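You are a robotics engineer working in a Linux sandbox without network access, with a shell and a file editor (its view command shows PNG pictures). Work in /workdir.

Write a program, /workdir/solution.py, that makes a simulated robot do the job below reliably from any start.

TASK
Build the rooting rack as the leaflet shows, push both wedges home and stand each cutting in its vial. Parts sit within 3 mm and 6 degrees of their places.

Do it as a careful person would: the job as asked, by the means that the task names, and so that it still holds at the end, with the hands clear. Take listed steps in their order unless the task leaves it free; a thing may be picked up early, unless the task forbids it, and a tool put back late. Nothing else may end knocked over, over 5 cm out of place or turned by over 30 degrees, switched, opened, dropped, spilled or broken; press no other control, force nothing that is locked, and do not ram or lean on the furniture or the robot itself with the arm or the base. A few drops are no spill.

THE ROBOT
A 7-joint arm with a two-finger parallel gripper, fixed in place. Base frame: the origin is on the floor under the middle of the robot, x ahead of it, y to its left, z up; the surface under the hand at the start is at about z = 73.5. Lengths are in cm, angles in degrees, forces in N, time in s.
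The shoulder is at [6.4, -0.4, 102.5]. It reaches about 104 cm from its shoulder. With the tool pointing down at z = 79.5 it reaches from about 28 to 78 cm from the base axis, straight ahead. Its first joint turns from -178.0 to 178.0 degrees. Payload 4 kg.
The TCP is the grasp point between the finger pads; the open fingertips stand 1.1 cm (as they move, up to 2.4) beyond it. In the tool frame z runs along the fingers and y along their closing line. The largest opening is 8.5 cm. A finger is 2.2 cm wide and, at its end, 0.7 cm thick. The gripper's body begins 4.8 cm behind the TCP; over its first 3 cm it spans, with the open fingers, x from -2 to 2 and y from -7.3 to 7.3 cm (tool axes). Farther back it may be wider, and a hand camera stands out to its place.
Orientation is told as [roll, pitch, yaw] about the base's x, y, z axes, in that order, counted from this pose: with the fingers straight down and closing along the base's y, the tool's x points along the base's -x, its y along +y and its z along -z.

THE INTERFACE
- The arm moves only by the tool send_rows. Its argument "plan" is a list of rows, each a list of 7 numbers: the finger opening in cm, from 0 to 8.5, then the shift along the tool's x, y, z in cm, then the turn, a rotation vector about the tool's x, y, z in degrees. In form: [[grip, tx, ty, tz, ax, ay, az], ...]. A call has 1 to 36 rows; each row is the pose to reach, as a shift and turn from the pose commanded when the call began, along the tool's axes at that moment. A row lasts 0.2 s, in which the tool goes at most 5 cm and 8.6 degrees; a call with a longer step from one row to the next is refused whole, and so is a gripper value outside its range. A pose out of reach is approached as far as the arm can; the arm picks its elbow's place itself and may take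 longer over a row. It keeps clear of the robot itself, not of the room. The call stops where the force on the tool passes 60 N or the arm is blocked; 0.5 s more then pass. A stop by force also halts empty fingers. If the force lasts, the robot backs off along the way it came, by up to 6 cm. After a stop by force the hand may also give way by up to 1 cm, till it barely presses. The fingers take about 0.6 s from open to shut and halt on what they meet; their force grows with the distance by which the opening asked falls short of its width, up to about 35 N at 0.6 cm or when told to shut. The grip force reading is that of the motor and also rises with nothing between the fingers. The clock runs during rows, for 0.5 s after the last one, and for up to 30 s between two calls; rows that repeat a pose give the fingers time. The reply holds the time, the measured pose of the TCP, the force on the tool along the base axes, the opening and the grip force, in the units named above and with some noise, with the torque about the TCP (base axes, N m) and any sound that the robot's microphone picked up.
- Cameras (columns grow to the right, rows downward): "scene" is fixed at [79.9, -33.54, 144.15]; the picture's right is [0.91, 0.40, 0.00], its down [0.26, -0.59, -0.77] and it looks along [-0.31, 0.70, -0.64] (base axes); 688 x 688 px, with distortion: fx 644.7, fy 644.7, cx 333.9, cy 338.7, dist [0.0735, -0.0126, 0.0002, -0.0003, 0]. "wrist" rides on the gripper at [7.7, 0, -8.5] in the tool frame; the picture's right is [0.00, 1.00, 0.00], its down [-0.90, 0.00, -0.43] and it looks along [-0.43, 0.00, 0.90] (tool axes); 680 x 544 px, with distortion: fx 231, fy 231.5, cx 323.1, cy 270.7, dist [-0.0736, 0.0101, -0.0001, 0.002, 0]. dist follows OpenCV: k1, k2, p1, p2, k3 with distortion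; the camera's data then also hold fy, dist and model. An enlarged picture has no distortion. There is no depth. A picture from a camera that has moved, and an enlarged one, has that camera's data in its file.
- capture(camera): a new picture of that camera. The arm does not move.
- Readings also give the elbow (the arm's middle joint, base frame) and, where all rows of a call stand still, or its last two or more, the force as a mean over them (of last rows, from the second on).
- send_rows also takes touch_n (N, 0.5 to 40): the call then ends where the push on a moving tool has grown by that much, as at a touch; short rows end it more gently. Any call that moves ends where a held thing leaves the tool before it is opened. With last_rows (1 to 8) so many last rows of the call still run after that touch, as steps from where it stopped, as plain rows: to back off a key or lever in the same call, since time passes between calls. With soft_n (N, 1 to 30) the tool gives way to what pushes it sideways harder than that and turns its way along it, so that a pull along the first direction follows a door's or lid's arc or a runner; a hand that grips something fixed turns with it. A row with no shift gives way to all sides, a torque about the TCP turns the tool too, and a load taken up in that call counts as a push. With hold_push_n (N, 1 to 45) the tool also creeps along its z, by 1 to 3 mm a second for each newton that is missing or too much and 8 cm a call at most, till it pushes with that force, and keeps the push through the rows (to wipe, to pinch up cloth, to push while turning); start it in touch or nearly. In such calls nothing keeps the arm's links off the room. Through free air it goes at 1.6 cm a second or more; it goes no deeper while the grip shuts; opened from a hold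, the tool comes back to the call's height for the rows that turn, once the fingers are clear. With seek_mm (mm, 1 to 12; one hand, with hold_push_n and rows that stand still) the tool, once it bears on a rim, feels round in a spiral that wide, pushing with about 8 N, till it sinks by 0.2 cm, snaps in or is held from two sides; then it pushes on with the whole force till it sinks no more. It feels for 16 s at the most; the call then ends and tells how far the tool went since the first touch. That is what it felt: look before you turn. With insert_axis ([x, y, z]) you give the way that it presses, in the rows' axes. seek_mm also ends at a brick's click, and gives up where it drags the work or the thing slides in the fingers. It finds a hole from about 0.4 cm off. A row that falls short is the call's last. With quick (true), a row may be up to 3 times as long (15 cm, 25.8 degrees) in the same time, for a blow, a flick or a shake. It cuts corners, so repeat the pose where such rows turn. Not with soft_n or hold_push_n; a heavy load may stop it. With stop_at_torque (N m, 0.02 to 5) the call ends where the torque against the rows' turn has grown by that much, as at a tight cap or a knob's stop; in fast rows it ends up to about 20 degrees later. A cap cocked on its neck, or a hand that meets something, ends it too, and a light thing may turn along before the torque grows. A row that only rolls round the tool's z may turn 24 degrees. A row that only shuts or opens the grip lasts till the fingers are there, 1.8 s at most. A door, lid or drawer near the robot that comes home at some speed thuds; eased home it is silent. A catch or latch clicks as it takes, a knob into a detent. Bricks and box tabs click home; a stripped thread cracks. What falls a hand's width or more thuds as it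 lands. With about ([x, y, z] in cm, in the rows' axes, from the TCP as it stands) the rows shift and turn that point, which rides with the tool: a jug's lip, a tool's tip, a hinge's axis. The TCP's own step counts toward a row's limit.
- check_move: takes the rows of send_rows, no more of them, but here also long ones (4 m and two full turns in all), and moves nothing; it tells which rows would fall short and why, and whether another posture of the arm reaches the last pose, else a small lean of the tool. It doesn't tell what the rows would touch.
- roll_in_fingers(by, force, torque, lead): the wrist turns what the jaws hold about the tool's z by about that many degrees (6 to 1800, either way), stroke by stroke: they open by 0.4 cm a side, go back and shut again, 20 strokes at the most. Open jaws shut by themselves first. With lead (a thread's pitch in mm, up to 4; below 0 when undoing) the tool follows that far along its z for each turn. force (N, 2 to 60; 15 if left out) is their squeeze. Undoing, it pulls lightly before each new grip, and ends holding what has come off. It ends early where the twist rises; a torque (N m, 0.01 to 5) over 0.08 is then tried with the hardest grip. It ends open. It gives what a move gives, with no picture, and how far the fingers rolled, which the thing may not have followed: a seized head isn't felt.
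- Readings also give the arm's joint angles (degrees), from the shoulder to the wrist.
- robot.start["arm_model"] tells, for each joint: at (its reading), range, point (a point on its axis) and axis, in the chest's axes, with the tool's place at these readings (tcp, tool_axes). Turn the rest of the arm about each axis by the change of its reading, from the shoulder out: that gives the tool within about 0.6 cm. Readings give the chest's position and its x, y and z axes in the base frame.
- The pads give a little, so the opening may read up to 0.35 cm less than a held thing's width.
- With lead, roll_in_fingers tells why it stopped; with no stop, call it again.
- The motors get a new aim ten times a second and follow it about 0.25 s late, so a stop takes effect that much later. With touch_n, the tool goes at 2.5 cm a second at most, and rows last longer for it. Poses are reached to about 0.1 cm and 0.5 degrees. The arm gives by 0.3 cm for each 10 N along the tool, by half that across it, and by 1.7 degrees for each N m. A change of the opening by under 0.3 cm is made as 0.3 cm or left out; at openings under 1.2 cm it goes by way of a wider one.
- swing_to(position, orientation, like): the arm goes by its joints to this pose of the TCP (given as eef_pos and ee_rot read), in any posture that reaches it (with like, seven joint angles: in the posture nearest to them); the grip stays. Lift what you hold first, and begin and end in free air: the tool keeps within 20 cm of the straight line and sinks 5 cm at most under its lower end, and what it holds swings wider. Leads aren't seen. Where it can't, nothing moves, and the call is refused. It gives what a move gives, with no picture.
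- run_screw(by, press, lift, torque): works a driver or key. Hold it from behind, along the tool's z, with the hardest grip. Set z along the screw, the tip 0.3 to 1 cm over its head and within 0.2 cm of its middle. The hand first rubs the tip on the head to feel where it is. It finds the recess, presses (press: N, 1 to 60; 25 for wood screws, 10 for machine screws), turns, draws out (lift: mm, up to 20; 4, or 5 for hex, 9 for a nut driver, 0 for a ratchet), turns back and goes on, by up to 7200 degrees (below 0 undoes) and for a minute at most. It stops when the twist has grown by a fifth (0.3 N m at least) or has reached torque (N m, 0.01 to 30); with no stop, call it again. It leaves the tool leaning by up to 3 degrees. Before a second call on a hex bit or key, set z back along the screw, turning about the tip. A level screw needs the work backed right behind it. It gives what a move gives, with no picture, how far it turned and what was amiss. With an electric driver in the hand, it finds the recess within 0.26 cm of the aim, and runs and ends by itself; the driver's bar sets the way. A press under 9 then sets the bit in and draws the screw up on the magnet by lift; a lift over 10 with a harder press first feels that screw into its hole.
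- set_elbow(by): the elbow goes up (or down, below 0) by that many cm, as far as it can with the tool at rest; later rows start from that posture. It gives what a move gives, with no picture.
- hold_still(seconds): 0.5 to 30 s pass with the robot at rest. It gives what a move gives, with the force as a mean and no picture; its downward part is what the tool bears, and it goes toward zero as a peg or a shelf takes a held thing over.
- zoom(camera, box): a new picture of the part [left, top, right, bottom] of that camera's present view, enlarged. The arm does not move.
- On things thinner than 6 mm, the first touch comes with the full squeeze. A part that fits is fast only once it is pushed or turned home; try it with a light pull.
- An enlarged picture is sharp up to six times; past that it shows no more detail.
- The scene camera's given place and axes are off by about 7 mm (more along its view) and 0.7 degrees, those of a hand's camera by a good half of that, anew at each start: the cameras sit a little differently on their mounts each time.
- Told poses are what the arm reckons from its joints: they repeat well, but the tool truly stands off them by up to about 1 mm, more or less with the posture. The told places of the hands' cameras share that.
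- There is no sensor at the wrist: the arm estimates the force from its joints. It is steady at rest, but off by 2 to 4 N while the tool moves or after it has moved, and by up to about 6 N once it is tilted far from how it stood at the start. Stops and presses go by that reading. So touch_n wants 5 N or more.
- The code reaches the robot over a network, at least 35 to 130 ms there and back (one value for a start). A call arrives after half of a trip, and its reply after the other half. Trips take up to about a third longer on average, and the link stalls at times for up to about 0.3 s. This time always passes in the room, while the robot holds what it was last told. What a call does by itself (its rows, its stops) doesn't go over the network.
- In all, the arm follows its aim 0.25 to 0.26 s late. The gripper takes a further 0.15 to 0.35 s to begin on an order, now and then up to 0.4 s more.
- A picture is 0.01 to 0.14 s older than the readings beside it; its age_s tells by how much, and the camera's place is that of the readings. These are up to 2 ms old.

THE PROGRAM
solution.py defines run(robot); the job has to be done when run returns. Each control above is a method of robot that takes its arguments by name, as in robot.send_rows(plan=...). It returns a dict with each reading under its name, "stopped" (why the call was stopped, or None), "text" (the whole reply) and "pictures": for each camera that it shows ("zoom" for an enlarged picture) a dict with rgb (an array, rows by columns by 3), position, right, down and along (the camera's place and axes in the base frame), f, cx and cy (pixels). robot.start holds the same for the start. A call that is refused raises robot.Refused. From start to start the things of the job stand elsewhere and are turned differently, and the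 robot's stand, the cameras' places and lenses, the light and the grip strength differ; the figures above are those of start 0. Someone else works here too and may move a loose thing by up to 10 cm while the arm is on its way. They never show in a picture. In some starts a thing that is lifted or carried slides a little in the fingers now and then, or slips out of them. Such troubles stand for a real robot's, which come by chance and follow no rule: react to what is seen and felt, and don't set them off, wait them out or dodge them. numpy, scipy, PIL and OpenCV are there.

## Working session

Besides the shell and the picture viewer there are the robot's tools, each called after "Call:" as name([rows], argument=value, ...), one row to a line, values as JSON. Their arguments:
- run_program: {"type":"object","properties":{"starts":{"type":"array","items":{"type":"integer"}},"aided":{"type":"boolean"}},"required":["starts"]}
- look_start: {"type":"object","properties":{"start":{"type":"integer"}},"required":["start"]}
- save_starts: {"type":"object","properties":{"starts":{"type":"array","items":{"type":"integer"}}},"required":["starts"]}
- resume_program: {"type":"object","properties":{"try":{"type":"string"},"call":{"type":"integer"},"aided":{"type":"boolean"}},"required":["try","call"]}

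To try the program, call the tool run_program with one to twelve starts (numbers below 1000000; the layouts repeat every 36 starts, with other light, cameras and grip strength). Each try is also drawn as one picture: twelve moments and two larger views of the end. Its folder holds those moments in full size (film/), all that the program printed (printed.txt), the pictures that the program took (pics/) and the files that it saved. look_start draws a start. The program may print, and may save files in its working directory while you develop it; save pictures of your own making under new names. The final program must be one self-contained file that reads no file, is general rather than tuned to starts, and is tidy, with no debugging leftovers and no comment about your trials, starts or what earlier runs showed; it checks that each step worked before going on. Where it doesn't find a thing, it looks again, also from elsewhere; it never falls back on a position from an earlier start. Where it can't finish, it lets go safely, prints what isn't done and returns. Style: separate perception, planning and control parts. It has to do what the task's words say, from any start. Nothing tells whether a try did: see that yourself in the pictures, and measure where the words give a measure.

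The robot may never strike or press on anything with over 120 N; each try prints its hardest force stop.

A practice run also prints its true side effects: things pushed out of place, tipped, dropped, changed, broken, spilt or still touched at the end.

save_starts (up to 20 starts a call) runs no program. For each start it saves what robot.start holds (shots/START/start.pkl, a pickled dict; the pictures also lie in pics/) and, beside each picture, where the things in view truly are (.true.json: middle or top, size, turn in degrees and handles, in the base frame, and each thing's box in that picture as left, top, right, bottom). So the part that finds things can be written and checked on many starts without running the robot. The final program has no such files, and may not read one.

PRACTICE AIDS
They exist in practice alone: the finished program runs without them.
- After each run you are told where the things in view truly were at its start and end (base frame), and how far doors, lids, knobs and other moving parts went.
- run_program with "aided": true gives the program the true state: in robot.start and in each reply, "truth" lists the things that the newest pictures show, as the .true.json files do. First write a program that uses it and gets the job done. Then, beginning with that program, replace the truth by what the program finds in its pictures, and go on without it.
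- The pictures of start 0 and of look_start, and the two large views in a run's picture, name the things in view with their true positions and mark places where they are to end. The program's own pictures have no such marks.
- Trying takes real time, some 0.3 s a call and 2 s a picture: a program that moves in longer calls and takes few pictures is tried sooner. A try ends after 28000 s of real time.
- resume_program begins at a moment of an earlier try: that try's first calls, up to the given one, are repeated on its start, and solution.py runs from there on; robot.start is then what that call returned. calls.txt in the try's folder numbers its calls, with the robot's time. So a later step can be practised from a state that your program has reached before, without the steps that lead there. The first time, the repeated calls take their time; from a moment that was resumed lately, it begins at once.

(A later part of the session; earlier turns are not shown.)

```bash
cd /workdir; cat src/26_leaflet.py src/30_kinematics.py src/32_paths.py src/40_control.py
```

```text
# ==================================================================================================
# Perception: the leaflet
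# ==================================================================================================

LEAF_HUES = {"purple": (-0.3, 0.45), "green": (0.45, -0.4), "red": (-0.8, 0), "yellow": (0, -0.8)}


def find_leaflet(views, reference):
    """The leaflet's pose, from where its lower rim parts paper from table, and the support."""
    def rim(margin):
        return np.array([(x, -margin, 0) for x in range(-20, 21, 4)]
                        + [(x, y, 0) for x in span(21 + margin) for y in range(1, 14, 3)])

    poses = np.array([shift(x, y, 0) @ turn(Z, yaw) @ LEAFLET_LEAN for x, y, yaw in
                      itertools.product(range(-20, 21), range(9, 24), range(-30, 31, 3))])
    inside, outside, votes = carried(poses, rim(-0.8)), carried(poses, rim(0.9)), 0
    for view in views:
        wood = colour_map(view, "wood", reference)
        contrast = sample(wood, view.project(outside)) - sample(wood, view.project(inside))
        votes += (contrast * view.shows(inside) * view.shows(outside)).sum(1)
    pose = poses[np.argmax(votes)]
    return fit_pose(views, LEAFLET, pose, (0.6, 0.6, 0.1, 0.5, 0, 1.5),
                    axes=frame(pose[:3, 3], Z, pose[:3, 0]))


def drawn_leaves(views, leaflet):
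    """The hue of each plant in the drawing of the finished rack, from left to right."""
    points = apply(leaflet, ground_grid(span(6), (6.6, 8.6), 0, 0.08))
    copies = [sample(view.rgb, view.project(points)) for view in views if view.shows(points).all()]
    if not copies:
        return []
    light = np.log(np.median(copies, 0) + 4)
    ink = (np.percentile(light, 80, axis=(0, 1)) - light).max(2).clip(0) ** 2
    amount, tint = (ndimage.gaussian_filter1d(layer.sum(0), 5, axis=0)
                    for layer in (ink, ink[..., None] * np.diff(light, axis=2)))
    plants, _ = find_peaks(amount, prominence=0.1 * amount.max())
    return tint[plants] / amount[plants, None]


def read_leaflet(views, leaflet):
    """The order of the leaves' colours; None if it is unclear.

    The hues are judged against each other, so that a colour cast does not matter.
    """
    def pattern(hues):
        return unit(np.ravel(hues - np.mean(hues, 0)))

    seen = drawn_leaves(views, leaflet)
    if len(seen) != len(LEAF_HUES):
        return None
    match = {order: pattern(seen) @ pattern([LEAF_HUES[colour] for colour in order])
             for order in itertools.permutations(LEAF_HUES)}
    runner_up, best = sorted(match, key=match.get)[-2:]
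    return best if match[best] > max(0.85, match[runner_up] + 0.05) else None
# ==================================================================================================
# Planning: the arm's postures and paths
# ==================================================================================================

class Kinematics:
    """The arm's joints in the board frame. Every method works on many postures at once."""

    MARGIN = np.array([10, 8, 10, 6, 12, 6, 12])

    def __init__(self, model, chest):
        self.at, limits = np.array(model["at"]), np.array(model["range"])
        self.low, self.high = limits[:, 0] + self.MARGIN, limits[:, 1] - self.MARGIN
        self.low[3] = 14  # short of a straight elbow, where the arm loses its way
        self.points, self.axes = apply(chest, model["point"]), unit(model["axis"]) @ chest[:3, :3].T
        tool_axes = Rotation.from_matrix(np.transpose(model["tool_axes"])).as_matrix()
        self.tool = chest @ rigid(tool_axes, model["tcp"])
        self.shoulder, self.ahead = self.points[1], bearing(chest[:3, 0])

    def forward(self, q):
        """The tool's poses, and a point on each joint's axis with that axis."""
        poses, points, axes = np.tile(np.eye(4), (len(q), 1, 1)), [], []
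        for point, axis, angle in zip(self.points, self.axes, np.radians(q - self.at).T):
            points.append(poses[:, :3, :3] @ point + poses[:, :3, 3])
            axes.append(poses[:, :3, :3] @ axis)
            joint = np.tile(np.eye(4), (len(q), 1, 1))
            joint[:, :3, :3] = Rotation.from_rotvec(angle[:, None] * axis).as_matrix()
            joint[:, :3, 3] = point - joint[:, :3, :3] @ point
            poses = poses @ joint
        return poses @ self.tool, np.stack(points, 1), np.stack(axes, 1)

    @staticmethod
    def joint_step(rates, error):
        damped = rates.transpose(0, 2, 1) @ rates + np.eye(6)
        return np.degrees(rates @ np.linalg.solve(damped, error[..., None]))[..., 0]

    def follow(self, goals, q, steps=12, limited=True, tolerance=0.1):
        """The postures near q, with the same elbow swivel, that come nearest to the goals."""
        q, lever = np.array(q, float), 20.0
        for _ in range(steps):
            poses, points, axes = self.forward(q)
            spin = Rotation.from_matrix(goals[:, :3, :3] @ poses[:, :3, :3].transpose(0, 2, 1))
            error = np.hstack([goals[:, :3, 3] - poses[:, :3, 3], lever * spin.as_rotvec()])
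            rates = np.dstack([np.cross(axes, poses[:, None, :3, 3] - points), lever * axes])
            rates[:, 2] = 0
            step = self.joint_step(rates, error)
            stuck = ((q <= self.low) & (step < 0)) | ((q >= self.high) & (step > 0))
            if limited and stuck.any():
                step = self.joint_step(rates * ~stuck[..., None], error)
            q += step * np.minimum(1, 35 / (np.abs(step).max(1, keepdims=True) + 1e-9))
            q = np.clip(q, self.low, self.high) if limited else wrapped(q)
        return q, norm(error, axis=1) < tolerance

    def solve(self, goals):
        """Elbow-up postures for the goals, with the elbow swivelled least, and which are valid."""
        wrists = goals[:, :3, 3] - 31 * goals[:, :3, 2] - self.shoulder
        seeds = np.tile([0.0, 30, 0, 85, 0, 60, 0], (len(goals), 1))
        seeds[:, 0] = wrapped(bearing(wrists.T) - self.ahead)
        seeds[:, 6] = wrapped(bearing(goals[:, :3, 0].T) - bearing(wrists.T))
        plain, reached = self.follow(goals, seeds, 22, limited=False)
        best, costs = plain.copy(), np.full(len(goals), np.inf)
        for swivel, flip in itertools.product((0, -40, 40), (False, True)):
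            todo = np.flatnonzero(reached & (costs > 0.5))
            if not len(todo):
                break
            q = plain[todo] + (0, 0, swivel, 0, 0, 0, 0)
            if flip:
                q = wrapped(q * (1, 1, 1, 1, 1, -1, 1) + (0, 0, 0, 0, 180, 0, 180))
            q, valid = self.follow(goals[todo], q, 12 if swivel else 3, limited=False)
            cost = np.where(valid & self.allowed(q), self.strain(q), np.inf)
            better = cost < costs[todo]
            best[todo[better]], costs[todo[better]] = q[better], cost[better]
        return best, np.isfinite(costs)

    def allowed(self, q):
        in_front = (np.abs(q[:, 0]) < 118) & (q[:, 1] > -35)  # the robot's own body is behind
        return ((q >= self.low) & (q <= self.high)).all(1) & in_front

    def strain(self, q):
        """Grows as joints near their limits, the wrist straightens, or the elbow swivels."""
        room = np.c_[np.minimum(q - self.low, self.high - q), np.abs(q[:, 5]) + 5]
        return (np.maximum(0, 1 - room / 25) ** 2).sum(1) + np.abs(q[:, 2]) / 100


def clearance(points, solids, most=2.0):
    """For each set of points, its least distance from the solids, up to a cap."""
    least = np.full(len(points), most)
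    owner, points = np.repeat(np.arange(len(points)), points.shape[1]), points.reshape(-1, 3)
    low, high = points.min(0), points.max(0)
    for solid in solids:
        centre, reach = solid.pose[:3, 3], np.abs(solid.pose[:3, :3]) @ solid.half + most
        if (centre + reach > low).all() and (centre - reach < high).all():
            near = np.flatnonzero(points[:, 2] < centre[2] + reach[2])
            for axis in (0, 1):
                near = near[np.abs(points[near, axis] - centre[axis]) < reach[axis]]
            np.minimum.at(least, owner[near], solid.distance(points[near]))
    return least


def carried(poses, points):
    """The points, given in the tool frame, at each of the tool's poses."""
    return points @ poses[:, :3, :3].transpose(0, 2, 1) + poses[:, None, :3, 3]


def arm_clearance(kinematics, q, solids):
    """How far forearm and wrist stay from the solids."""
    poses, joints, _ = kinematics.forward(q)
    wrist = joints[:, 5, None]
    ends = np.stack([joints[:, 3], poses[:, :3, 3] - 22 * poses[:, :3, 2]], 1)
    spine = np.hstack([wrist + share * (ends - wrist) for share in (0, 0.3, 0.6, 1)])
    return clearance(spine, solids, 8.0) - 5.5


def straying(kinematics, q):
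    """How far the hand is from where a thing that slips out of it stays on the board."""
    return box(BOARD_X, BOARD_Y, (-30, 25)).distance(kinematics.forward(q)[0][:, :3, 3]).clip(0)


def between(*postures):
    """Closely spaced postures along straight lines in joint space."""
    legs = [np.linspace(a, b, int(np.abs((b - a) * (2, 2, 1, 2, 1, 1, 1)).max() / 6) + 2)[1:]
            for a, b in zip(postures, postures[1:])]
    return np.vstack(legs)


def waypoints(kinematics, ends):
    """Postures that a route may pass: its ends, the same raised, and some strewn in between."""
    random, poses, found = np.random.default_rng(0), kinematics.forward(ends)[0], [ends]
    inward = unit((kinematics.shoulder - poses[:, :3, 3]) * (1, 1, 0))
    for rise in (2, 4, 7, 11, 16, 22):
        raised = shift(rise * Z) @ poses
        above, reached = kinematics.follow(raised, found[-1])
        raised[~reached, :3, 3] += 0.4 * rise * inward[~reached]
        found.append(kinematics.follow(raised, above)[0])
    strewn = (ends[0] + random.random((60, 1)) * (ends[1] - ends[0]) + (0, -20, 0, 5, 0, 0, 0)
              + random.normal(size=(60, 7)) * (10, 12, 0, 12, 15, 15, 15))
    return np.vstack([*found, strewn[kinematics.allowed(strewn)]])


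def plan_route(kinematics, start, goal, points, solids, is_loaded):
    """Postures to pass from start to goal that keep the points (tool frame) clear; or None."""
    ends = kinematics.forward(np.array([start, goal]))[0]
    tight = clearance(carried(ends, points), solids, 3.0) - 0.2
    if tight[1] < -0.2:
        return None

    def clear(postures):
        tools = kinematics.forward(postures)[0]
        away = norm(tools[:, None, :3, 3] - ends[:, :3, 3], axis=2)
        needed = np.minimum(2.8, (tight + 0.15 * np.maximum(0, away - 3)).min(1))
        return ((clearance(carried(tools, points), solids, 3.0) >= needed)
                & (arm_clearance(kinematics, postures, solids) > 0))

    nodes = waypoints(kinematics, np.array([start, goal]))
    nodes = np.vstack([nodes[:2], nodes[2:][clear(nodes[2:])]])
    lengths = 15 + norm((nodes - nodes[:, None]) * (2, 2, 1, 1.5, 0.7, 0.7, 0.4), axis=2)
    if is_loaded:
        for share in (0, 0.25, 0.5, 0.75, 1):
            passed = (share * nodes + (1 - share) * nodes[:, None]).reshape(-1, 7)
            lengths += 5 * straying(kinematics, passed).reshape(lengths.shape)
    passable = lru_cache(None)(lambda a, b: clear(between(nodes[a], nodes[b])).all())
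    while True:
        toward_goal, path = dijkstra(lengths, indices=1, return_predecessors=True)[1], [0]
        if toward_goal[0] < 0:
            return None
        while path[-1] != 1:
            path.append(toward_goal[path[-1]])
        blocked = next((leg for leg in zip(path, path[1:]) if not passable(*leg)), None)
        if blocked is None:
            return nodes[path[1:]]
        lengths[blocked] = lengths[blocked[::-1]] = np.inf


def leaning(position, side, lean):
    """A tool pose with the camera towards a bearing and the fingers leaning away from it."""
    return frame(position, -Z - np.tan(np.radians(lean)) * heading(side), heading(side))


def lookout(kinematics, tool, points, solids):
    """The posture that comes nearest to a tool pose, raised where something tall stands."""
    goals = np.array([shift(rise * Z) @ tool for rise in range(0, 20, 2)])
    q = np.clip(kinematics.solve(goals)[0], kinematics.low, kinematics.high)
    q = kinematics.follow(goals, q)[0]
    return q[np.argmax(clearance(carried(kinematics.forward(q)[0], points), solids, 3.0))]


# ==================================================================================================
# Control
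# ==================================================================================================

class Setback(Exception):
    """A step did not work out; the job looks again and retries."""


class Hindered(Setback):
    """The hand could not get to where it was meant to go."""


class GiveUp(Exception):
    """The job cannot be finished."""


class Arm:
    """Moves the hand and takes pictures, all in the board frame."""

    def __init__(self, robot):
        self.robot, self.reading, self.opening = robot, robot.start, 8.5
        self.hold = None    # "firm" or "light" while something is carried
        self.mount_errors = {"wrist": np.eye(4), "scene": np.eye(4)}
        self.told_aim, self.readings = told_tool(robot.start), 1
        self.set_board(np.eye(4))

    def set_board(self, board):
        start = self.robot.start
        chest = rigid(np.transpose(start["chest axes"]), start["chest position"])
        self.board, self.kinematics = board, Kinematics(start["arm_model"], inv(board) @ chest)

    @property
    def tool(self):
        return inv(self.board) @ told_tool(self.reading)

    @property
    def aim(self):
        """The pose last commanded, from which the next rows count."""
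        return inv(self.board) @ self.told_aim

    @property
    def joints(self):
        return np.array(self.reading["joint angles"])

    @property
    def width(self):
        return self.reading["grip_width"]

    @property
    def feels_something(self):
        return self.width > 0.15 and self.reading["grasp_force"] > 0.35

    def locate(self, view):
        return view.locate(self.board, self.mount_errors[view.name])

    def view(self, picture, camera):
        return self.locate(View(picture, camera, self.reading))

    def look(self, camera="wrist"):
        return self.view(self.robot.capture(camera=camera)["pictures"][camera], camera)

    def zoom(self, view, points):
        """An enlarged picture of the part of the present view in which the points lie."""
        uv = np.clip(view.project(points), 0, view.size)
        low, high = uv.min(0), uv.max(0)
        half = np.clip((0.55 * (high - low) / view.size).max(), 0.085, 0.5) * view.size
        middle = np.clip((low + high) / 2, half, view.size - half)
        bounds = [int(edge) for edge in (*(middle - half), *(middle + half))]
        picture = self.robot.zoom(camera=view.name, box=bounds)["pictures"]["zoom"]
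        return self.view(picture, view.name)

    def note(self, reading, expected, may_touch=False):
        """Takes in a reading; tells whether the move ended at a touch."""
        self.reading, stopped = reading, reading["stopped"]
        lag = untwist(inv(expected) @ told_tool(reading))  # poses scatter, so the aim is averaged
        self.readings = 1 if norm(lag[:3]) > 0.2 or norm(lag[3:]) > 1 else min(self.readings + 1, 6)
        self.told_aim = expected @ twist(lag / self.readings)
        if self.hold == "firm" and not self.feels_something:
            raise Setback("it slipped out of the fingers")
        if stopped and not may_touch:
            raise Hindered(f"the arm was {stopped}")
        return bool(stopped)

    def send(self, steps, **options):
        plan = [[float(self.opening), *map(float, step)] for step in steps]
        reading = self.robot.send_rows(plan=plan, **options)
        return self.note(reading, self.told_aim @ twist(steps[-1]),
                         may_touch="touch_n" in options or not np.any(steps))

    def trace(self, poses, stride=4.0, **options):
        """Takes the tool through closely spaced poses; tells whether it ended at a touch."""
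        poses = list(poses)
        while poses:
            origin, steps = inv(self.aim), [np.zeros(6)]
            while poses and len(steps) < 30 and norm(steps[-1][3:]) < 130:
                step = untwist(origin @ poses.pop(0))
                change = step - steps[-1]
                count = int(max(norm(change[:3]) / stride, norm(change[3:]) / 8.2)) + 1
                steps += list(np.linspace(steps[-1], step, count + 1)[1:])
            if self.send(steps[1:], **options):
                return True
        return False

    def glide(self, goal, stride=2.0, **options):
        """Moves in a straight line."""
        start = self.aim
        step = untwist(inv(start) @ goal)
        count = int(max(norm(step[:3]) / stride, norm(step[3:]) / 5)) + 1
        return self.trace([start @ twist(step * (k + 1) / count) for k in range(count)], **options)

    def grip(self, opening):
        self.opening, self.hold = opening, None
        self.send([np.zeros(6)] * 2)

    def grip_gently(self, width):
        """Shuts on a soft thing by one least step from just clear of it.

        Jaws that go on from a touch, or that are held well short of their aim, bite hard.
        """
        for clear in width + np.array([0.045] * 5 + [0.0, -0.08]):
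            self.grip(width + 0.6)
            self.grip(clear + 0.045)
            if self.width > clear:
                self.grip(min(self.width, self.opening) - 0.2)
                if self.reading["grasp_force"] > 0.8:
                    return

    def swing(self, posture):
        """Goes by the joints, in short stages: on a long one the arm may take a way of its own."""
        count = int(np.abs(posture - self.joints)[:6].max() / 40) + 1
        for stage in np.linspace(self.joints, posture, count + 1)[1:]:
            told = self.board @ self.kinematics.forward(stage[None])[0][0]
            angles = Rotation.from_matrix(told[:3, :3] @ FINGERS_DOWN).as_euler("xyz", degrees=True)
            try:
                self.note(self.robot.swing_to(position=told[:3, 3].tolist(), like=stage.tolist(),
                                              orientation=angles.tolist()), told)
            except self.robot.Refused:
                self.trace(self.kinematics.forward(between(self.joints, stage))[0])

    def travel(self, posture, points, solids):
        """Takes the arm to a posture, keeping the points (tool frame) clear of the solids."""
        route = plan_route(self.kinematics, self.joints, posture, points, solids, self.hold)
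        if route is None:
            raise Hindered("no free way for the arm")
        for stage in route:
            change = np.abs(stage - self.joints)
            if change[[0, 2, 4, 6]].max() > 20:
                self.swing(stage)
            elif change.max() > 0.5:
                self.trace(self.kinematics.forward(between(self.joints, stage))[0])
```

```bash
cd /workdir; cat src/34_transfers.py
```

```text
# ==================================================================================================
# Planning: grasps and transfers
# ==================================================================================================

PLAY = 1.2          # by so much the fingers open wider than a part
LOCKED = 3.0        # the width across a cheek and the head of a wedge that is home
REGRASP = 8.0       # the cost of putting a part down and taking it up again
AWKWARD = 9.0       # the cost from which a transfer is better made in two stages


@lru_cache(maxsize=None)
def hand_sweep(width):
    """The room that the hand takes up, open and shut on a part of this width."""
    shut = hand_skin(width)
    return np.vstack([hand_skin(width + PLAY), shut[shut[:, 2] > -3]]) if width else shut


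def purchase(kind, tools, width):
    """For each tool pose, the area of the part that the ends of the pads cover."""
    pad = np.array([(x, 0, fingertip(width) - back)
                    for x in np.arange(-1.05, 1.1, 0.1) for back in np.arange(0.05, 2, 0.1)])
    return 0.01 * (distance_from(kind.shape.solids, carried(tools, pad)) < 0).sum(1)


@lru_cache(maxsize=None)
def grasps_of(kind):
    """The tool poses in the part's frame that fit round it, with their widths and costs."""
    grasps = []
    for pinch in kind.pinches:
        square = unit(np.cross(pinch.across, Z if pinch.across[2] == 0 else X))
        tools, costs = [], []
        for angle, side, (rank, depth) in itertools.product(
                range(0, 360, 10), (1, -1), enumerate(pinch.depths)):
            z = turn(pinch.across, angle)[:3, :3] @ square
            tools.append(frame(pinch.centre + (depth - fingertip(pinch.width)) * z, z,
                               side * np.cross(pinch.across, z)))
            costs.append(pinch.cost + 0.5 * rank)
        skin = hand_sweep(pinch.width)
        pads = (skin[:, 2] > -1.5) & (np.abs(skin[:, 1]) < pinch.width / 2 + 0.2)
        room = clearance(carried(np.array(tools), skin[~pads]), kind.shape.solids, 0.3)
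        area = purchase(kind, np.array(tools), pinch.width)
        costs = costs + 6 * np.maximum(0, 1 - area / 0.7)
        grasps += [(tools[k], pinch.width, costs[k])
                   for k in np.flatnonzero((room > 0.12) & (area > 0))]
    return tuple(map(np.array, zip(*grasps)))


@dataclass
class Transfer:
    """A way of taking a part to a goal."""
    part: Part
    grasp: np.ndarray       # the tool in the part's frame
    width: float
    goal: np.ndarray
    pick: np.ndarray        # the arm's postures at either end
    place: np.ndarray
    cost: float
    seat: Seat = None       # None for a move that only puts the part somewhere else
    is_retreat: bool = False


@dataclass
class Nudge:
    """A way of pushing a part that cannot be gripped where it lies, with the fingers shut."""
    part: Part
    tool: np.ndarray        # where the push starts, in the part's frame
    posture: np.ndarray
    stroke: np.ndarray      # how the tool moves from there
    goal: np.ndarray        # roughly where that takes the part


def first(options):
    """The first of the options that is not None, if any."""
    return next(filter(None, options), None)


def hover_height(tools, width):
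    """How far over each tool pose the hand is clear of everything loose."""
    tips = np.array([(x, 0, fingertip(width)) for x in span(1.1)])
    return np.maximum(4.0, ABOVE_VIALS - carried(tools, tips)[..., 2].min(1))


class Planner:
    """Chooses grasps, and the moves that have to come first where a part cannot go directly."""

    def __init__(self, arm, bench):
        self.arm, self.bench = arm, bench
        self.shunned = []   # tool poses at which the hand has been hindered
        self.staged = set()  # parts that have been put down again to spare the arm an awkward move

    @property
    def kinematics(self):
        return self.arm.kinematics

    def stations(self, tools, widths, without, entry=None):
        """The posture for each tool pose and what it costs; infinite where the hand cannot be.

        With an entry the pose is one of letting go: the hand comes that way and draws back.
        """
        postures, costs = np.zeros((len(tools), 7)), np.full(len(tools), np.inf)
        tilt = np.degrees(np.arccos(np.clip(-tools[:, 2, 2], -1, 1)))
        mishaps = sum(((np.abs(tools - pose) < (0.25, 0.25, 0.25, 1.5)).all((1, 2))
                       for pose in self.shunned), np.zeros(len(tools)))
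        ways, skew, shortfall = [(0 * Z, 0)], 0.3, 1.0
        if entry is not None:
            ways, skew, shortfall = [*ways, (entry / 2, 0), (entry, 0), (0 * Z, 3)], 1.0, 0.1
        usable = (tilt < 82) & (np.abs(tools[:, 2, 1]) < skew) & (mishaps < 3)
        solids = self.bench.solids(*without)
        for width in set(widths):
            at, skin = np.flatnonzero(usable & (widths == width)), hand_sweep(width)
            room = np.ones(len(at))
            for offset, back in ways:
                if len(at):
                    poses = shift(offset) @ tools[at] @ shift(0, 0, -back)
                    room = np.minimum(room, self.room(poses, skin, without))
                    at, room = at[room > 0.2], room[room > 0.2]
            if not len(at):
                continue
            postures[at], valid = self.kinematics.solve(tools[at])
            above = tools[at].copy()
            above[:, :3, 3] += (hover_height(above, width)[:, None] * Z if entry is None
                                else entry + 3 * Z)
            q, reached = self.kinematics.follow(above, postures[at], 6, tolerance=shortfall)
            valid &= (reached & (np.abs(q - postures[at]).max(1) < 40)
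                      & (arm_clearance(self.kinematics, postures[at], solids) > 0.5))
            cost = (4 * (1 - room) ** 2 + (tilt[at] / 50) ** 2 + (tilt[at] / 70) ** 10
                    + self.kinematics.strain(postures[at]) + self.kinematics.strain(q)
                    + 2 * mishaps[at])
            costs[at] = np.where(valid, cost, np.inf)
        return postures, costs

    def room(self, tools, skin, without):
        """The hand's clearance; the ground and the rack are better known than the rest."""
        points, bench = carried(tools, skin), self.bench
        return np.min([np.interp(clearance(points, bench.GROUND, 0.4), (0, 0.2, 0.4), (0, 0.2, 1)),
                       2.5 * clearance(points, bench.rack(*without), 0.4),
                       clearance(points, bench.clutter(*without), 1.0)], 0)

    def swing_cost(self, starts, ends):
        """Grows with the joints' travel, and as the hand strays from over the board on the way."""
        midway = (starts + ends) / 2
        return np.abs(ends - starts).max(1) / 200 + straying(self.kinematics, midway) / 4

    def vacant(self, goals, part, *ignored):
        """Those of the goals at which the part would meet nothing loose."""
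        strays = [solid for other in self.bench.loose() if other not in (part, *ignored)
                  for solid in other.solids]
        return goals[clearance(carried(goals, part.kind.shape.skin), strays) > 0.5]

    def transfers(self, part, goals, entry, ignored=()):
        """The ways of taking a part to one of the goals with a single grasp, best first."""
        grasps, widths, costs = grasps_of(part.kind)
        without = part, *ignored
        goals = self.vacant(goals, *without)
        picks, pick_costs = self.stations(part.pose @ grasps, widths, without)
        ranked = [k for k in np.argsort(costs + pick_costs) if np.isfinite(pick_costs[k])]
        found = []
        while ranked and len(goals):
            if found and min(t.cost for t in found) < (costs + pick_costs)[ranked[0]] + 1.5:
                break
            batch, ranked = np.split(ranked, [max(8, 500 // len(goals))])
            k, j = np.array(list(itertools.product(batch, range(len(goals))))).T
            places, place_costs = self.stations(goals[j] @ grasps[k], widths[k], without, entry)
            total = (costs + pick_costs)[k] + place_costs + self.swing_cost(picks[k], places)
            found += [Transfer(part, grasps[k[i]], widths[k[i]], goals[j[i]], picks[k[i]],
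                               places[i], total[i]) for i in np.flatnonzero(np.isfinite(total))]
            ranked = list(ranked)
        return sorted(found, key=lambda transfer: transfer.cost)

    def free_spots(self, part, rest):
        """Poses for setting a part down on the board, well away from the work still to come."""
        places = ground_grid((-40, 40), (-20, 4), 0, 2.0).reshape(-1, 3)
        centred = shift(-apply(rest, part.kind.shape.skin.mean(0)) * (1, 1, 0)) @ rest
        things = [s for s in self.bench.solids(part) if s not in self.bench.GROUND]
        waiting = self.bench.loose(CHEEKS, SLATES, RAILS, WEDGES, VIALS)
        needed = BASE.solids + [s for other in waiting if other is not part for s in other.solids]
        stretch = norm((places - self.kinematics.shoulder)[:, :2], axis=1)
        merit = (0.5 * np.minimum(distance_from(needed, places + Z), 10)
                 + 0.4 * np.minimum(distance_from(OFF_TABLE, places), 12)
                 - 0.3 * np.abs(stretch - 50).clip(10))
        spots = []
        for yaw in range(0, 360, 30):
            poses = np.array([shift(place) @ turn(Z, yaw) @ centred for place in places])
            points = carried(poses, part.kind.shape.skin[::3])
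            room = clearance(points, things, 4.0)
            inside = box(BOARD_X, BOARD_Y, span(99)).distance(points).max(1) < -1.0
            score = np.where(inside & (room > 0.8), merit + room, -np.inf)
            for _ in range(2):
                best = np.argmax(score)
                if np.isfinite(score[best]):
                    spots.append(poses[best])
                score[norm(places - places[best], axis=1) < 8] = -np.inf
        return np.array(spots).reshape(-1, 4, 4)

    def aside(self, part, depth=1):
        """A transfer that gets a part out of the way, or first one that hinders this."""
        rest = max(part.kind.rests, key=lambda rest: rest[2, :3] @ part.pose[2, :3])
        spots = self.free_spots(part, rest)
        spots = spots[norm(spots[:, :3, 3] - part.pose[:3, 3], axis=1) > 6]
        return (first(self.transfers(part, spots, Z))
                or (self.clearing(part, spots, Z, depth - 1) if depth and len(spots) else None))

    def blockers(self, part, goals, entry):
        """The loose things that have to make way before a part can go to one of the goals."""
        ends = np.array([part.points.mean(0), goals[0, :3, 3]])
        away = {other: distance_from(other.solids, ends).min()
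                for other in self.bench.known(VIALS, WEDGES, *CUTTINGS.values())
                if other is not part}
        suspects = [other for other in sorted(away, key=away.get)[:4] if away[other] < 14]
        enough = []
        if not suspects or not self.transfers(part, goals, entry, suspects):
            return
        for count in range(1, len(suspects) + 1):
            for group in itertools.combinations(suspects, count):
                is_least = not any(smaller.issubset(group) for smaller in enough)
                if is_least and self.transfers(part, goals, entry, group):
                    enough.append(set(group))
                    yield from group

    def clearing(self, part, goals, entry, depth=1):
        """A transfer that takes away something loose that is in the way."""
        return first(self.aside(other, depth) for other in self.blockers(part, goals, entry))

    def staging(self, part, goals, entry):
        """The first of the transfers that take a part to a goal by way of putting it down."""
        grasps, widths, costs = grasps_of(part.kind)

        def costs_at(poses, entry=None):
            return np.array([self.stations(pose @ grasps, widths, [part], entry)[1]
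                             for pose in poses])

        at_start, goals = costs_at([part.pose]), self.vacant(goals, part)
        spots = np.concatenate([self.free_spots(part, rest) for rest in part.kind.rests])
        if np.isinf(at_start).all() or not len(spots) or not len(goals):
            return None
        at_spot, onward = costs_at(spots), costs_at(goals, entry).min(0)
        for _ in range(3):  # what remains to do from each spot, and with each grasp
            remains = (at_spot + costs + onward).min(1)
            onward = np.minimum(onward, (at_spot + REGRASP + remains[:, None]).min(0))
        total = (at_start + costs + at_spot).min(1) + remains
        ways = ((move.cost + remains[k], move) for k in np.argsort(total) if total[k] < np.inf
                for move in self.transfers(part, spots[[k]], Z)[:1])
        return min(itertools.islice(ways, 8), key=lambda way: way[0], default=(0, None))[1]

    def pressing(self, seat, part, width):
        """The tool pose and posture in which the fingers hold a wedge's head against its cheek."""
        tips = np.array([frame((-0.7, 0, 0.95 + 0.6 * abs(lean)), lean * Y - Z, side * Y)
                         for lean in np.linspace(-1.8, 1.8, 25) for side in (1, -1)])
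        tools = self.bench.base @ seat.pose @ tips @ shift(0, 0, -fingertip(LOCKED))
        postures, costs = self.stations(tools, np.full(len(tools), width), [part])
        best = np.argmin(costs + np.abs(postures - self.arm.joints).max(1) / 400)
        return (tools[best], postures[best]) if costs[best] < np.inf else None

    def pushers(self, part, middle, way):
        """Poses of the shut hand just behind a part that is to be pushed one way."""
        backs = np.arange(0.8, 7 if part.kind is SLATES else 4, 0.2)
        poses, backed = [], np.array([shift(-back * way) for back in backs])
        outward = unit((middle - self.kinematics.shoulder) * (1, 1, 0))
        middle = middle + min(0.4, part.points[:, 2].max() - middle[2] - 0.25) * Z
        for side, lean in itertools.product(range(0, 360, 90), (0, 0.15, 0.4)):
            tip = frame(middle, lean * outward - Z, heading(bearing(way) + side))
            tools = backed @ tip @ shift(0, 0, -fingertip(0))
            clear = clearance(carried(tools, hand_skin(0)), part.solids) > 0.14
            poses += [tools[np.argmax(clear)]] if clear.any() else []
        return np.array(poses).reshape(-1, 4, 4)

    def pushes(self, part, distances):
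        """The ways of pushing a part over the ground, with their costs."""
        shape, body = part.kind.shape, part.solids[0].pose[:3, 3]
        things = [solid for solid in self.bench.solids(part) if solid not in self.bench.GROUND]
        along = bearing(apply(part.pose, np.ptp(shape.skin, axis=0) ** 8) - part.pose[:3, 3])
        for angle, distance in itertools.product(range(0, 360, 30), distances):
            way = heading(along + angle)
            path = np.array([shift(d * way) @ part.pose for d in np.linspace(0, distance, 6)])
            room = clearance(carried(path, shape.skin), things)
            jam = max(0, min(room[0], 0) - room.min())
            tools = self.pushers(part, body, way)
            if jam > 0.8 or not len(tools):
                continue
            jam += max(0, -clearance(carried(path, shape.solids[0].skin(0.5)), things).min())
            shut, stroke = np.zeros(len(tools)), (distance + 0.3) * way
            postures, start_costs = self.stations(tools, shut, [part])
            cost = start_costs + self.stations(shift(stroke) @ tools, shut, [part])[1]
            k = np.argmin(cost)
            if cost[k] < np.inf:
                yield (cost[k] + 0.3 * distance + 6 * jam + abs(np.sin(np.radians(angle))),
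                       Nudge(part, inv(part.pose) @ tools[k], postures[k], stroke, path[-1]))

    def nudging(self, part):
        """A push that gets a part to where the fingers fit round it."""
        (grasps, widths, costs), best = grasps_of(part.kind), (np.inf, None)
        for cost, push in self.pushes(part, (2.0, 3.5, 5.0)):
            if cost < best[0]:
                cost += (costs + self.stations(push.goal @ grasps, widths, [part])[1]).min()
            if cost < best[0]:
                best = cost, push
        return best[1]

    def clearing_out(self, part):
        """A push that at least takes a part farther from the rack, and not off the board."""
        middle, board = part.kind.shape.skin.mean(0), box(BOARD_X, BOARD_Y, span(99))
        best, start = (np.inf, None), apply(part.pose, middle)
        for cost, push in self.pushes(part, (3.5, 10.0)):
            end = apply(push.goal, middle)
            gain = norm(end) - norm(start)
            if gain > 1 and board.distance(end) < max(-2, board.distance(start) + 0.3):
                best = min(best, (cost - gain, push), key=lambda way: way[0])
        return best[1]

    def next_move(self, seat):
        """The next transfer or nudge towards filling the seat; None if there is none."""
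        parts, goals = self.bench.known(seat.kind), seat.goals(self.bench.base)
        parts.sort(key=lambda part: norm(part.pose[:3, 3] - goals[0, :3, 3]))
        direct, moves = [], (first(self.transfers(part, goals, seat.entry)) for part in parts)
        for move in filter(None, moves):
            direct.append(replace(move, seat=seat))
            if move.cost < AWKWARD or move.part in self.staged:
                return direct[-1]
        if direct:
            move = min(direct, key=lambda move: move.cost)
            self.staged.add(move.part)
            staging = self.staging(move.part, goals, seat.entry)
            return staging if staging and staging.cost < move.cost - 3 else move
        blockers = (other for part in parts for other in self.blockers(part, goals, seat.entry))
        return (first(helper(part, goals, seat.entry)
                      for helper in (self.clearing, self.staging) for part in parts)
                or first(self.nudging(part) for part in itertools.chain(blockers, parts)
                         if part.kind is not VIALS)
                or first(self.clearing_out(part) for part in parts if part.kind is SLATES))

    def onward(self, move, goals=None, drop=0.0):
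        """The best way on with the grasp that the hand has; None if there is none."""
        if goals is None:
            goals = move.seat.goals(self.bench.base) if move.seat else move.goal[None]
        tools, entry = shift(drop * Z) @ goals @ move.grasp, move.seat.entry if move.seat else Z
        places, costs = self.stations(tools, np.full(len(goals), move.width), [move.part], entry)
        best = np.argmin(costs + 2 * self.swing_cost(self.arm.joints, places))
        return replace(move, goal=goals[best], place=places[best]) if costs[best] < np.inf else None

    def retreat(self, move):
        """A way of putting down the part in the hand; at a pinch, back where it was taken up."""
        back = replace(move, seat=None, goal=move.part.hints[0], place=move.pick, is_retreat=True)
        spots = np.concatenate([self.free_spots(move.part, rest) for rest in move.part.kind.rests])
        return first(self.onward(back, spots, drop) for drop in (0, 0.8, 1.6) if len(spots)) or back
```

```bash
cd /workdir; cat src/50_scout.py
```

```text
# ==================================================================================================
# Perception with the arm's help: keeping track of the bench
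# ==================================================================================================

# Where the hand stands, to which side of it the camera is, and how far the fingers lean.
SURVEY = [((20, -11, 22), 180, 12), ((-8, -11, 23), 180, 20), ((-39, -9, 22), 180, 5),
          ((-30, -8, 22), 90, -10), ((0, -5, 22), 90, -62), ((0, -8, 22), 90, -10),
          ((31, -8, 20), 90, -10), ((38, -9, 20), 0, 5), ((8, -11, 23), 0, 20),
          ((-22, -9, 22), 0, 12)]
FAR_SIDE = [((x, 8, 22), 90, -25) for x in span(34)]
PARKED = (0, -16, 32), 90, -25
UNSEEN_LEAFLET = box(span(50), (0, 40), (-1, 0)).moved(shift(0, 10, 0) @ LEAFLET_LEAN)


class Scout:
    """Takes pictures and brings the bench up to date with them."""

    def __init__(self, arm, bench):
        self.arm, self.bench, self.searches = arm, bench, 0
        self.elusive = set()    # parts that seemed gone, and turned out not to be

    def tour(self, stops, solids):
        """Wrist views from those of the stops that the arm can get to."""
        arm, views = self.arm, []
        arm.grip(8.5)
        skin = hand_skin(arm.opening)
        for stop in stops if arm.joints[6] > 0 else stops[::-1]:
            with suppress(Hindered):
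                arm.travel(lookout(arm.kinematics, leaning(*stop), skin, solids), skin, solids)
                views.append(arm.look())
        return views

    def get_bearings(self):
        """Locates the board and calibrates both cameras; gives the wrist views that did it."""
        arm = self.arm
        pictures = arm.robot.start["pictures"]
        views = [arm.view(picture, camera) for camera, picture in pictures.items()]
        for _ in range(3):
            arm.set_board(np.eye(4))
            arm.set_board(guess_board([arm.locate(view) for view in views]))
            afar = self.sight([shift(x, -7, 0)[:3, 3] + span(np.array([13, 12, 0]))
                               for x in (-24, 0, 24)], "scene")
            tour = self.tour(SURVEY, [BLANKET.swollen(2.0), UNSEEN_LEAFLET])
            board, _ = fit_pose(tour, LANDMARKS, np.eye(4), (1.2, 1.2, 0.4, 0, 0, 1.2))
            arm.set_board(arm.board @ board)
            board, mount, support = calibrate([arm.locate(view) for view in tour])
            if support > 0.6:
                arm.set_board(arm.board @ board)
                arm.mount_errors.update(wrist=mount, scene=scene_mount([*map(arm.locate, afar)]))
                return [*map(arm.locate, tour)]
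            views += [*tour, afar[0]]
        raise GiveUp("the work board was not found")

    def survey(self):
        """Finds board, leaflet and parts; gives the order of the cuttings on the leaflet."""
        bench, views = self.bench, self.get_bearings()
        bench.reference = board_colour(views)
        bench.leaflet, _ = find_leaflet(views, bench.reference)
        self.find_lost(views)
        for distance in (0, 4, -4):
            order = read_leaflet(views, bench.leaflet)
            if order:
                return order
            x, y, _ = bench.leaflet[:3, 3]
            views += self.tour([((x + distance, y - 12, 17), 90, -55)], bench.obstacles())
        raise GiveUp("the leaflet could not be read")

    def find_lost(self, views):
        """Looks in the views for every part whose whereabouts are unknown."""
        bench = self.bench
        finder = Finder(views, bench.reference, bench.hiders())
        finder.discount("glass", moved(LEAFLET.solids, bench.leaflet))
        sought = {colour for part in bench.lost() for colour, _ in part.kind.colours}
        for part in bench.parts:
            if part.kind.colours[0][0] in sought:
                finder.discount(part.kind.colours[0][0], part.solids)
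        behind_leaflet = box(span(22), (-1, 40), (-2, 30)).moved(
            frame(bench.leaflet[:3, 3], Z, bench.leaflet[:3, 0]))
        for part in bench.lost():
            kind, hiders = part.kind, bench.hiders()
            solids = [behind_leaflet, *OFF_TABLE, *hiders,
                      *(solid for other in bench.parts for solid in other.solids)]
            twins = [other.pose for other in bench.of([kind]) if other.pose is not None]
            hints = [hint for hint in part.hints if all(gap(hint, twin)[0] > 2 for twin in twins)]
            pose, sure = best_fit([finder.find(kind, solids, hiders),
                                   *(finder.near(kind, hint, hiders) for hint in hints)])
            enough, plenty = (0.25, 0.35) if kind is VIALS else (0.32, 0.55)
            if part.hints and sure < plenty:
                pose, sure = max((pose, sure), finder.askew(kind, solids, hiders, hints),
                                 key=lambda found: np.nan_to_num(found[1]))
            if sure > enough:
                self.note_found(part, lettering_up(views, pose, hiders) if kind is SLATES else pose)
                finder.discount(kind.colours[0][0], part.solids)

    def note_found(self, part, pose):
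        """A part that turns up just where it was keeps what is known about it."""
        for way in [pose, pose @ END_FOR_END] if part.kind is VIALS else [pose]:
            if part.hints and gap(way, part.hints[0])[0] < 0.6:
                part.pose = way
                return self.elusive.add(part)
        part.pose, part.evidence = pose, 0.02 if pose[2, 2] < 0.95 else 1.0

    def review(self, views, parts):
        """Checks that loose parts still show where they were; tells whether all do."""
        for part in parts:
            if colour_share(views, part, self.bench.reference, self.bench.hiders(part)) < 0.1:
                part.lose()
        return all(part.pose is not None for part in parts)

    def search(self, is_repeat):
        """Looks over the table again, each time from other places, and farther after a failure."""
        self.searches += 1
        aside = 3 * heading(137 * self.searches) + self.searches % 3 * Z
        stops = [stop for stop in SURVEY if stop[2] > -45] + (FAR_SIDE if is_repeat else [])
        views = self.tour([(place + aside, *stance) for place, *stance in stops],
                          self.bench.obstacles())
        self.review(views, self.bench.known())
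        self.find_lost(views)

    def sight(self, regions, camera="wrist"):
        """A wide view, and an enlarged one of each set of points."""
        wide = self.arm.look(camera)
        return [wide, *(self.arm.zoom(wide, points) for points in regions)]

    def check_around(self, view, part):
        """Makes sure that nothing near the hand has been moved, maybe into its way."""
        near = [other for other in self.bench.known() if other not in {part, *self.elusive}
                and norm((other.points.mean(0) - self.arm.tool[:3, 3])[:2]) < 20]
        if not self.review([view], near):
            raise Setback("something close by is not where it was")

    def bears_out(self, views, part, pose, support):
        """Whether edges and colour agree, as far as they are in view, that the part is there."""
        if part in self.elusive:
            return not support < 0.22
        bench = self.bench
        share = colour_share(views, Part(part.kind, pose), bench.reference, bench.hiders(part))
        return not (support < 0.33 or share < 0.1)

    def mouth_known(self, views, part, pose):
        """The pose, but end for end if more has spoken for that in a vial that was found lying."""
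        if part.kind is VIALS and part.evidence < 0.5:
            part.evidence += right_way_round(views, pose, self.bench.hiders(part))
            if part.evidence < 0:
                pose, part.evidence = pose @ END_FOR_END, -part.evidence
        return pose

    def confirm(self, part):
        """Takes a close look at a loose part and corrects its pose; gives the wide view."""
        views, hiders = self.sight([part.points]), self.bench.hiders(part)
        pose, support = best_fit(settle_pose(views, part.kind, part.pose, reach, yaw, hiders)
                                 for reach, yaw in ((0.3, 4), (0.1, 1), (1.0, 12)))
        if part.kind is WEDGES:
            rival = best_fit(settle_pose(views, part.kind, other, 0.5, 6, hiders)
                             for other in other_rests(part.kind, pose))
            if rival[1] > max(0.55, support + 0.1):
                pose, support = rival
        pose = self.mouth_known(views[1:], part, pose)
        distance, angle = gap(pose, part.pose)
        if not self.bears_out(views, part, pose, support):
            part.lose()
            raise Setback(f"the {part.kind.name} is not where it was")
        part.pose = pose
        if distance > 1.0 or angle > 15:
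            raise Setback(f"the {part.kind.name} lies otherwise than it seemed")
        return views[0]

    def in_hand(self, views, move):
        """How the tool stands to the part between its fingers; None if that cannot be made out."""
        tool, part = self.arm.tool, move.part
        squash = self.arm.width / move.width if part.kind.is_soft else 1
        flattened = tool @ np.diag([1, squash, 1, 1])
        pose, support = held_pose(views, part.kind.shape, flattened @ inv(move.grasp),
                                  tool @ shift(1.3 * Z), self.bench.hiders(part))
        if support < (0.15 if part in self.elusive else 0.26):
            return None
        return twist(untwist(inv(self.mouth_known(views[1:], part, pose)) @ flattened))

    def follow_rack(self, views, about, load):
        """Corrects the pose of the rack, which stands loose, if it has clearly shifted."""
        bench = self.bench
        by, support = best_fit(
            fit_pose(views, bench.rack_top(), np.eye(4), (reach, reach, 0, 0, 0, yaw),
                     bench.hiders() + load, about) for reach, yaw in ((0.15, 0.4), (0.8, 3)))
        distance, angle = gap(about, by @ about)
        if support > 0.35 and (distance > 0.2 or angle > 0.5):
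            bench.move_rack(by)

    def at_rack(self, seat, part, pose):
        """Views of a part at a seat from both cameras, each trued to the rack as it shows there."""
        bench, middle = self.bench, self.bench.base @ seat.pose
        load = [solid.swollen(0.1) for solid in moved(part.kind.shape.opaque, pose)]
        regions = [apply(middle, mouth + span(np.full(3, 3.5))) for mouth in seat.mouths]
        views = self.sight(regions) + self.sight(regions, "scene")[1:]
        self.follow_rack(views, middle, load)
        for view in views:
            across = frame(middle[:3, 3], np.mean(regions, (0, 1)) - view.eye, view.camera[:3, 0])
            seen, support = fit_pose([view], bench.rack_top(), np.eye(4), (0.1, 0.1, 0, 0, 0, 0),
                                     bench.hiders() + load, across)
            if support > 0.35:
                view.camera = inv(seen) @ view.camera
        return views

    def check_seated(self, seat, part, place):
        """Measures a part that should be at a place on the base."""
        bench = self.bench
        views = self.at_rack(seat, part, bench.base @ place)
        spread = np.array([0.08, 0.08, 0.08, 0.6, 0.6, 0.6 if part.kind.turns else 0])

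        def fit(pose, scale, **search):
            return fit_pose(views, part.kind.shape, pose, scale * spread, bench.hiders(part),
                            **search)

        fits = [fit(bench.base @ place, scale, trust=100) for scale in (1, 7)]
        if part.kind is SLATES:  # it can come to rest on an end of its slot
            fits.append(fit(fit(bench.base @ place, 7, trust=5, guesses=400)[0], 1, trust=100))
        if part.kind is WEDGES:  # it can slide a long way back
            fits += [fit(bench.base @ seat.pose @ shift(-back * X), 5, trust=20)
                     for back in (0.8, 1.6, 2.4)]
        part.pose, support = best_fit(fits)
        if not self.bears_out(views, part, part.pose, support):
            part.lose()
        if part.pose is None or not seat.takes(bench.base, part.pose):
            raise Setback(f"the {part.kind.name} does not sit in its place")

    def is_still_in(self, seat):
        """Takes a fresh look at a part that a jolt could have shaken out of its seat."""
        if seat.kind is not WEDGES:
            views = self.tour([PARKED], self.bench.obstacles())
            return not views or self.review(views, [seat.part])
        self.tour([((1.2 * seat.pose[0, 3], -8, 20), 90, -35)], self.bench.obstacles())
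        with suppress(Setback):
            self.check_seated(seat, seat.part, seat.pose)
            return (inv(self.bench.base @ seat.pose) @ seat.part.pose)[0, 3] > -0.12
        return False
```

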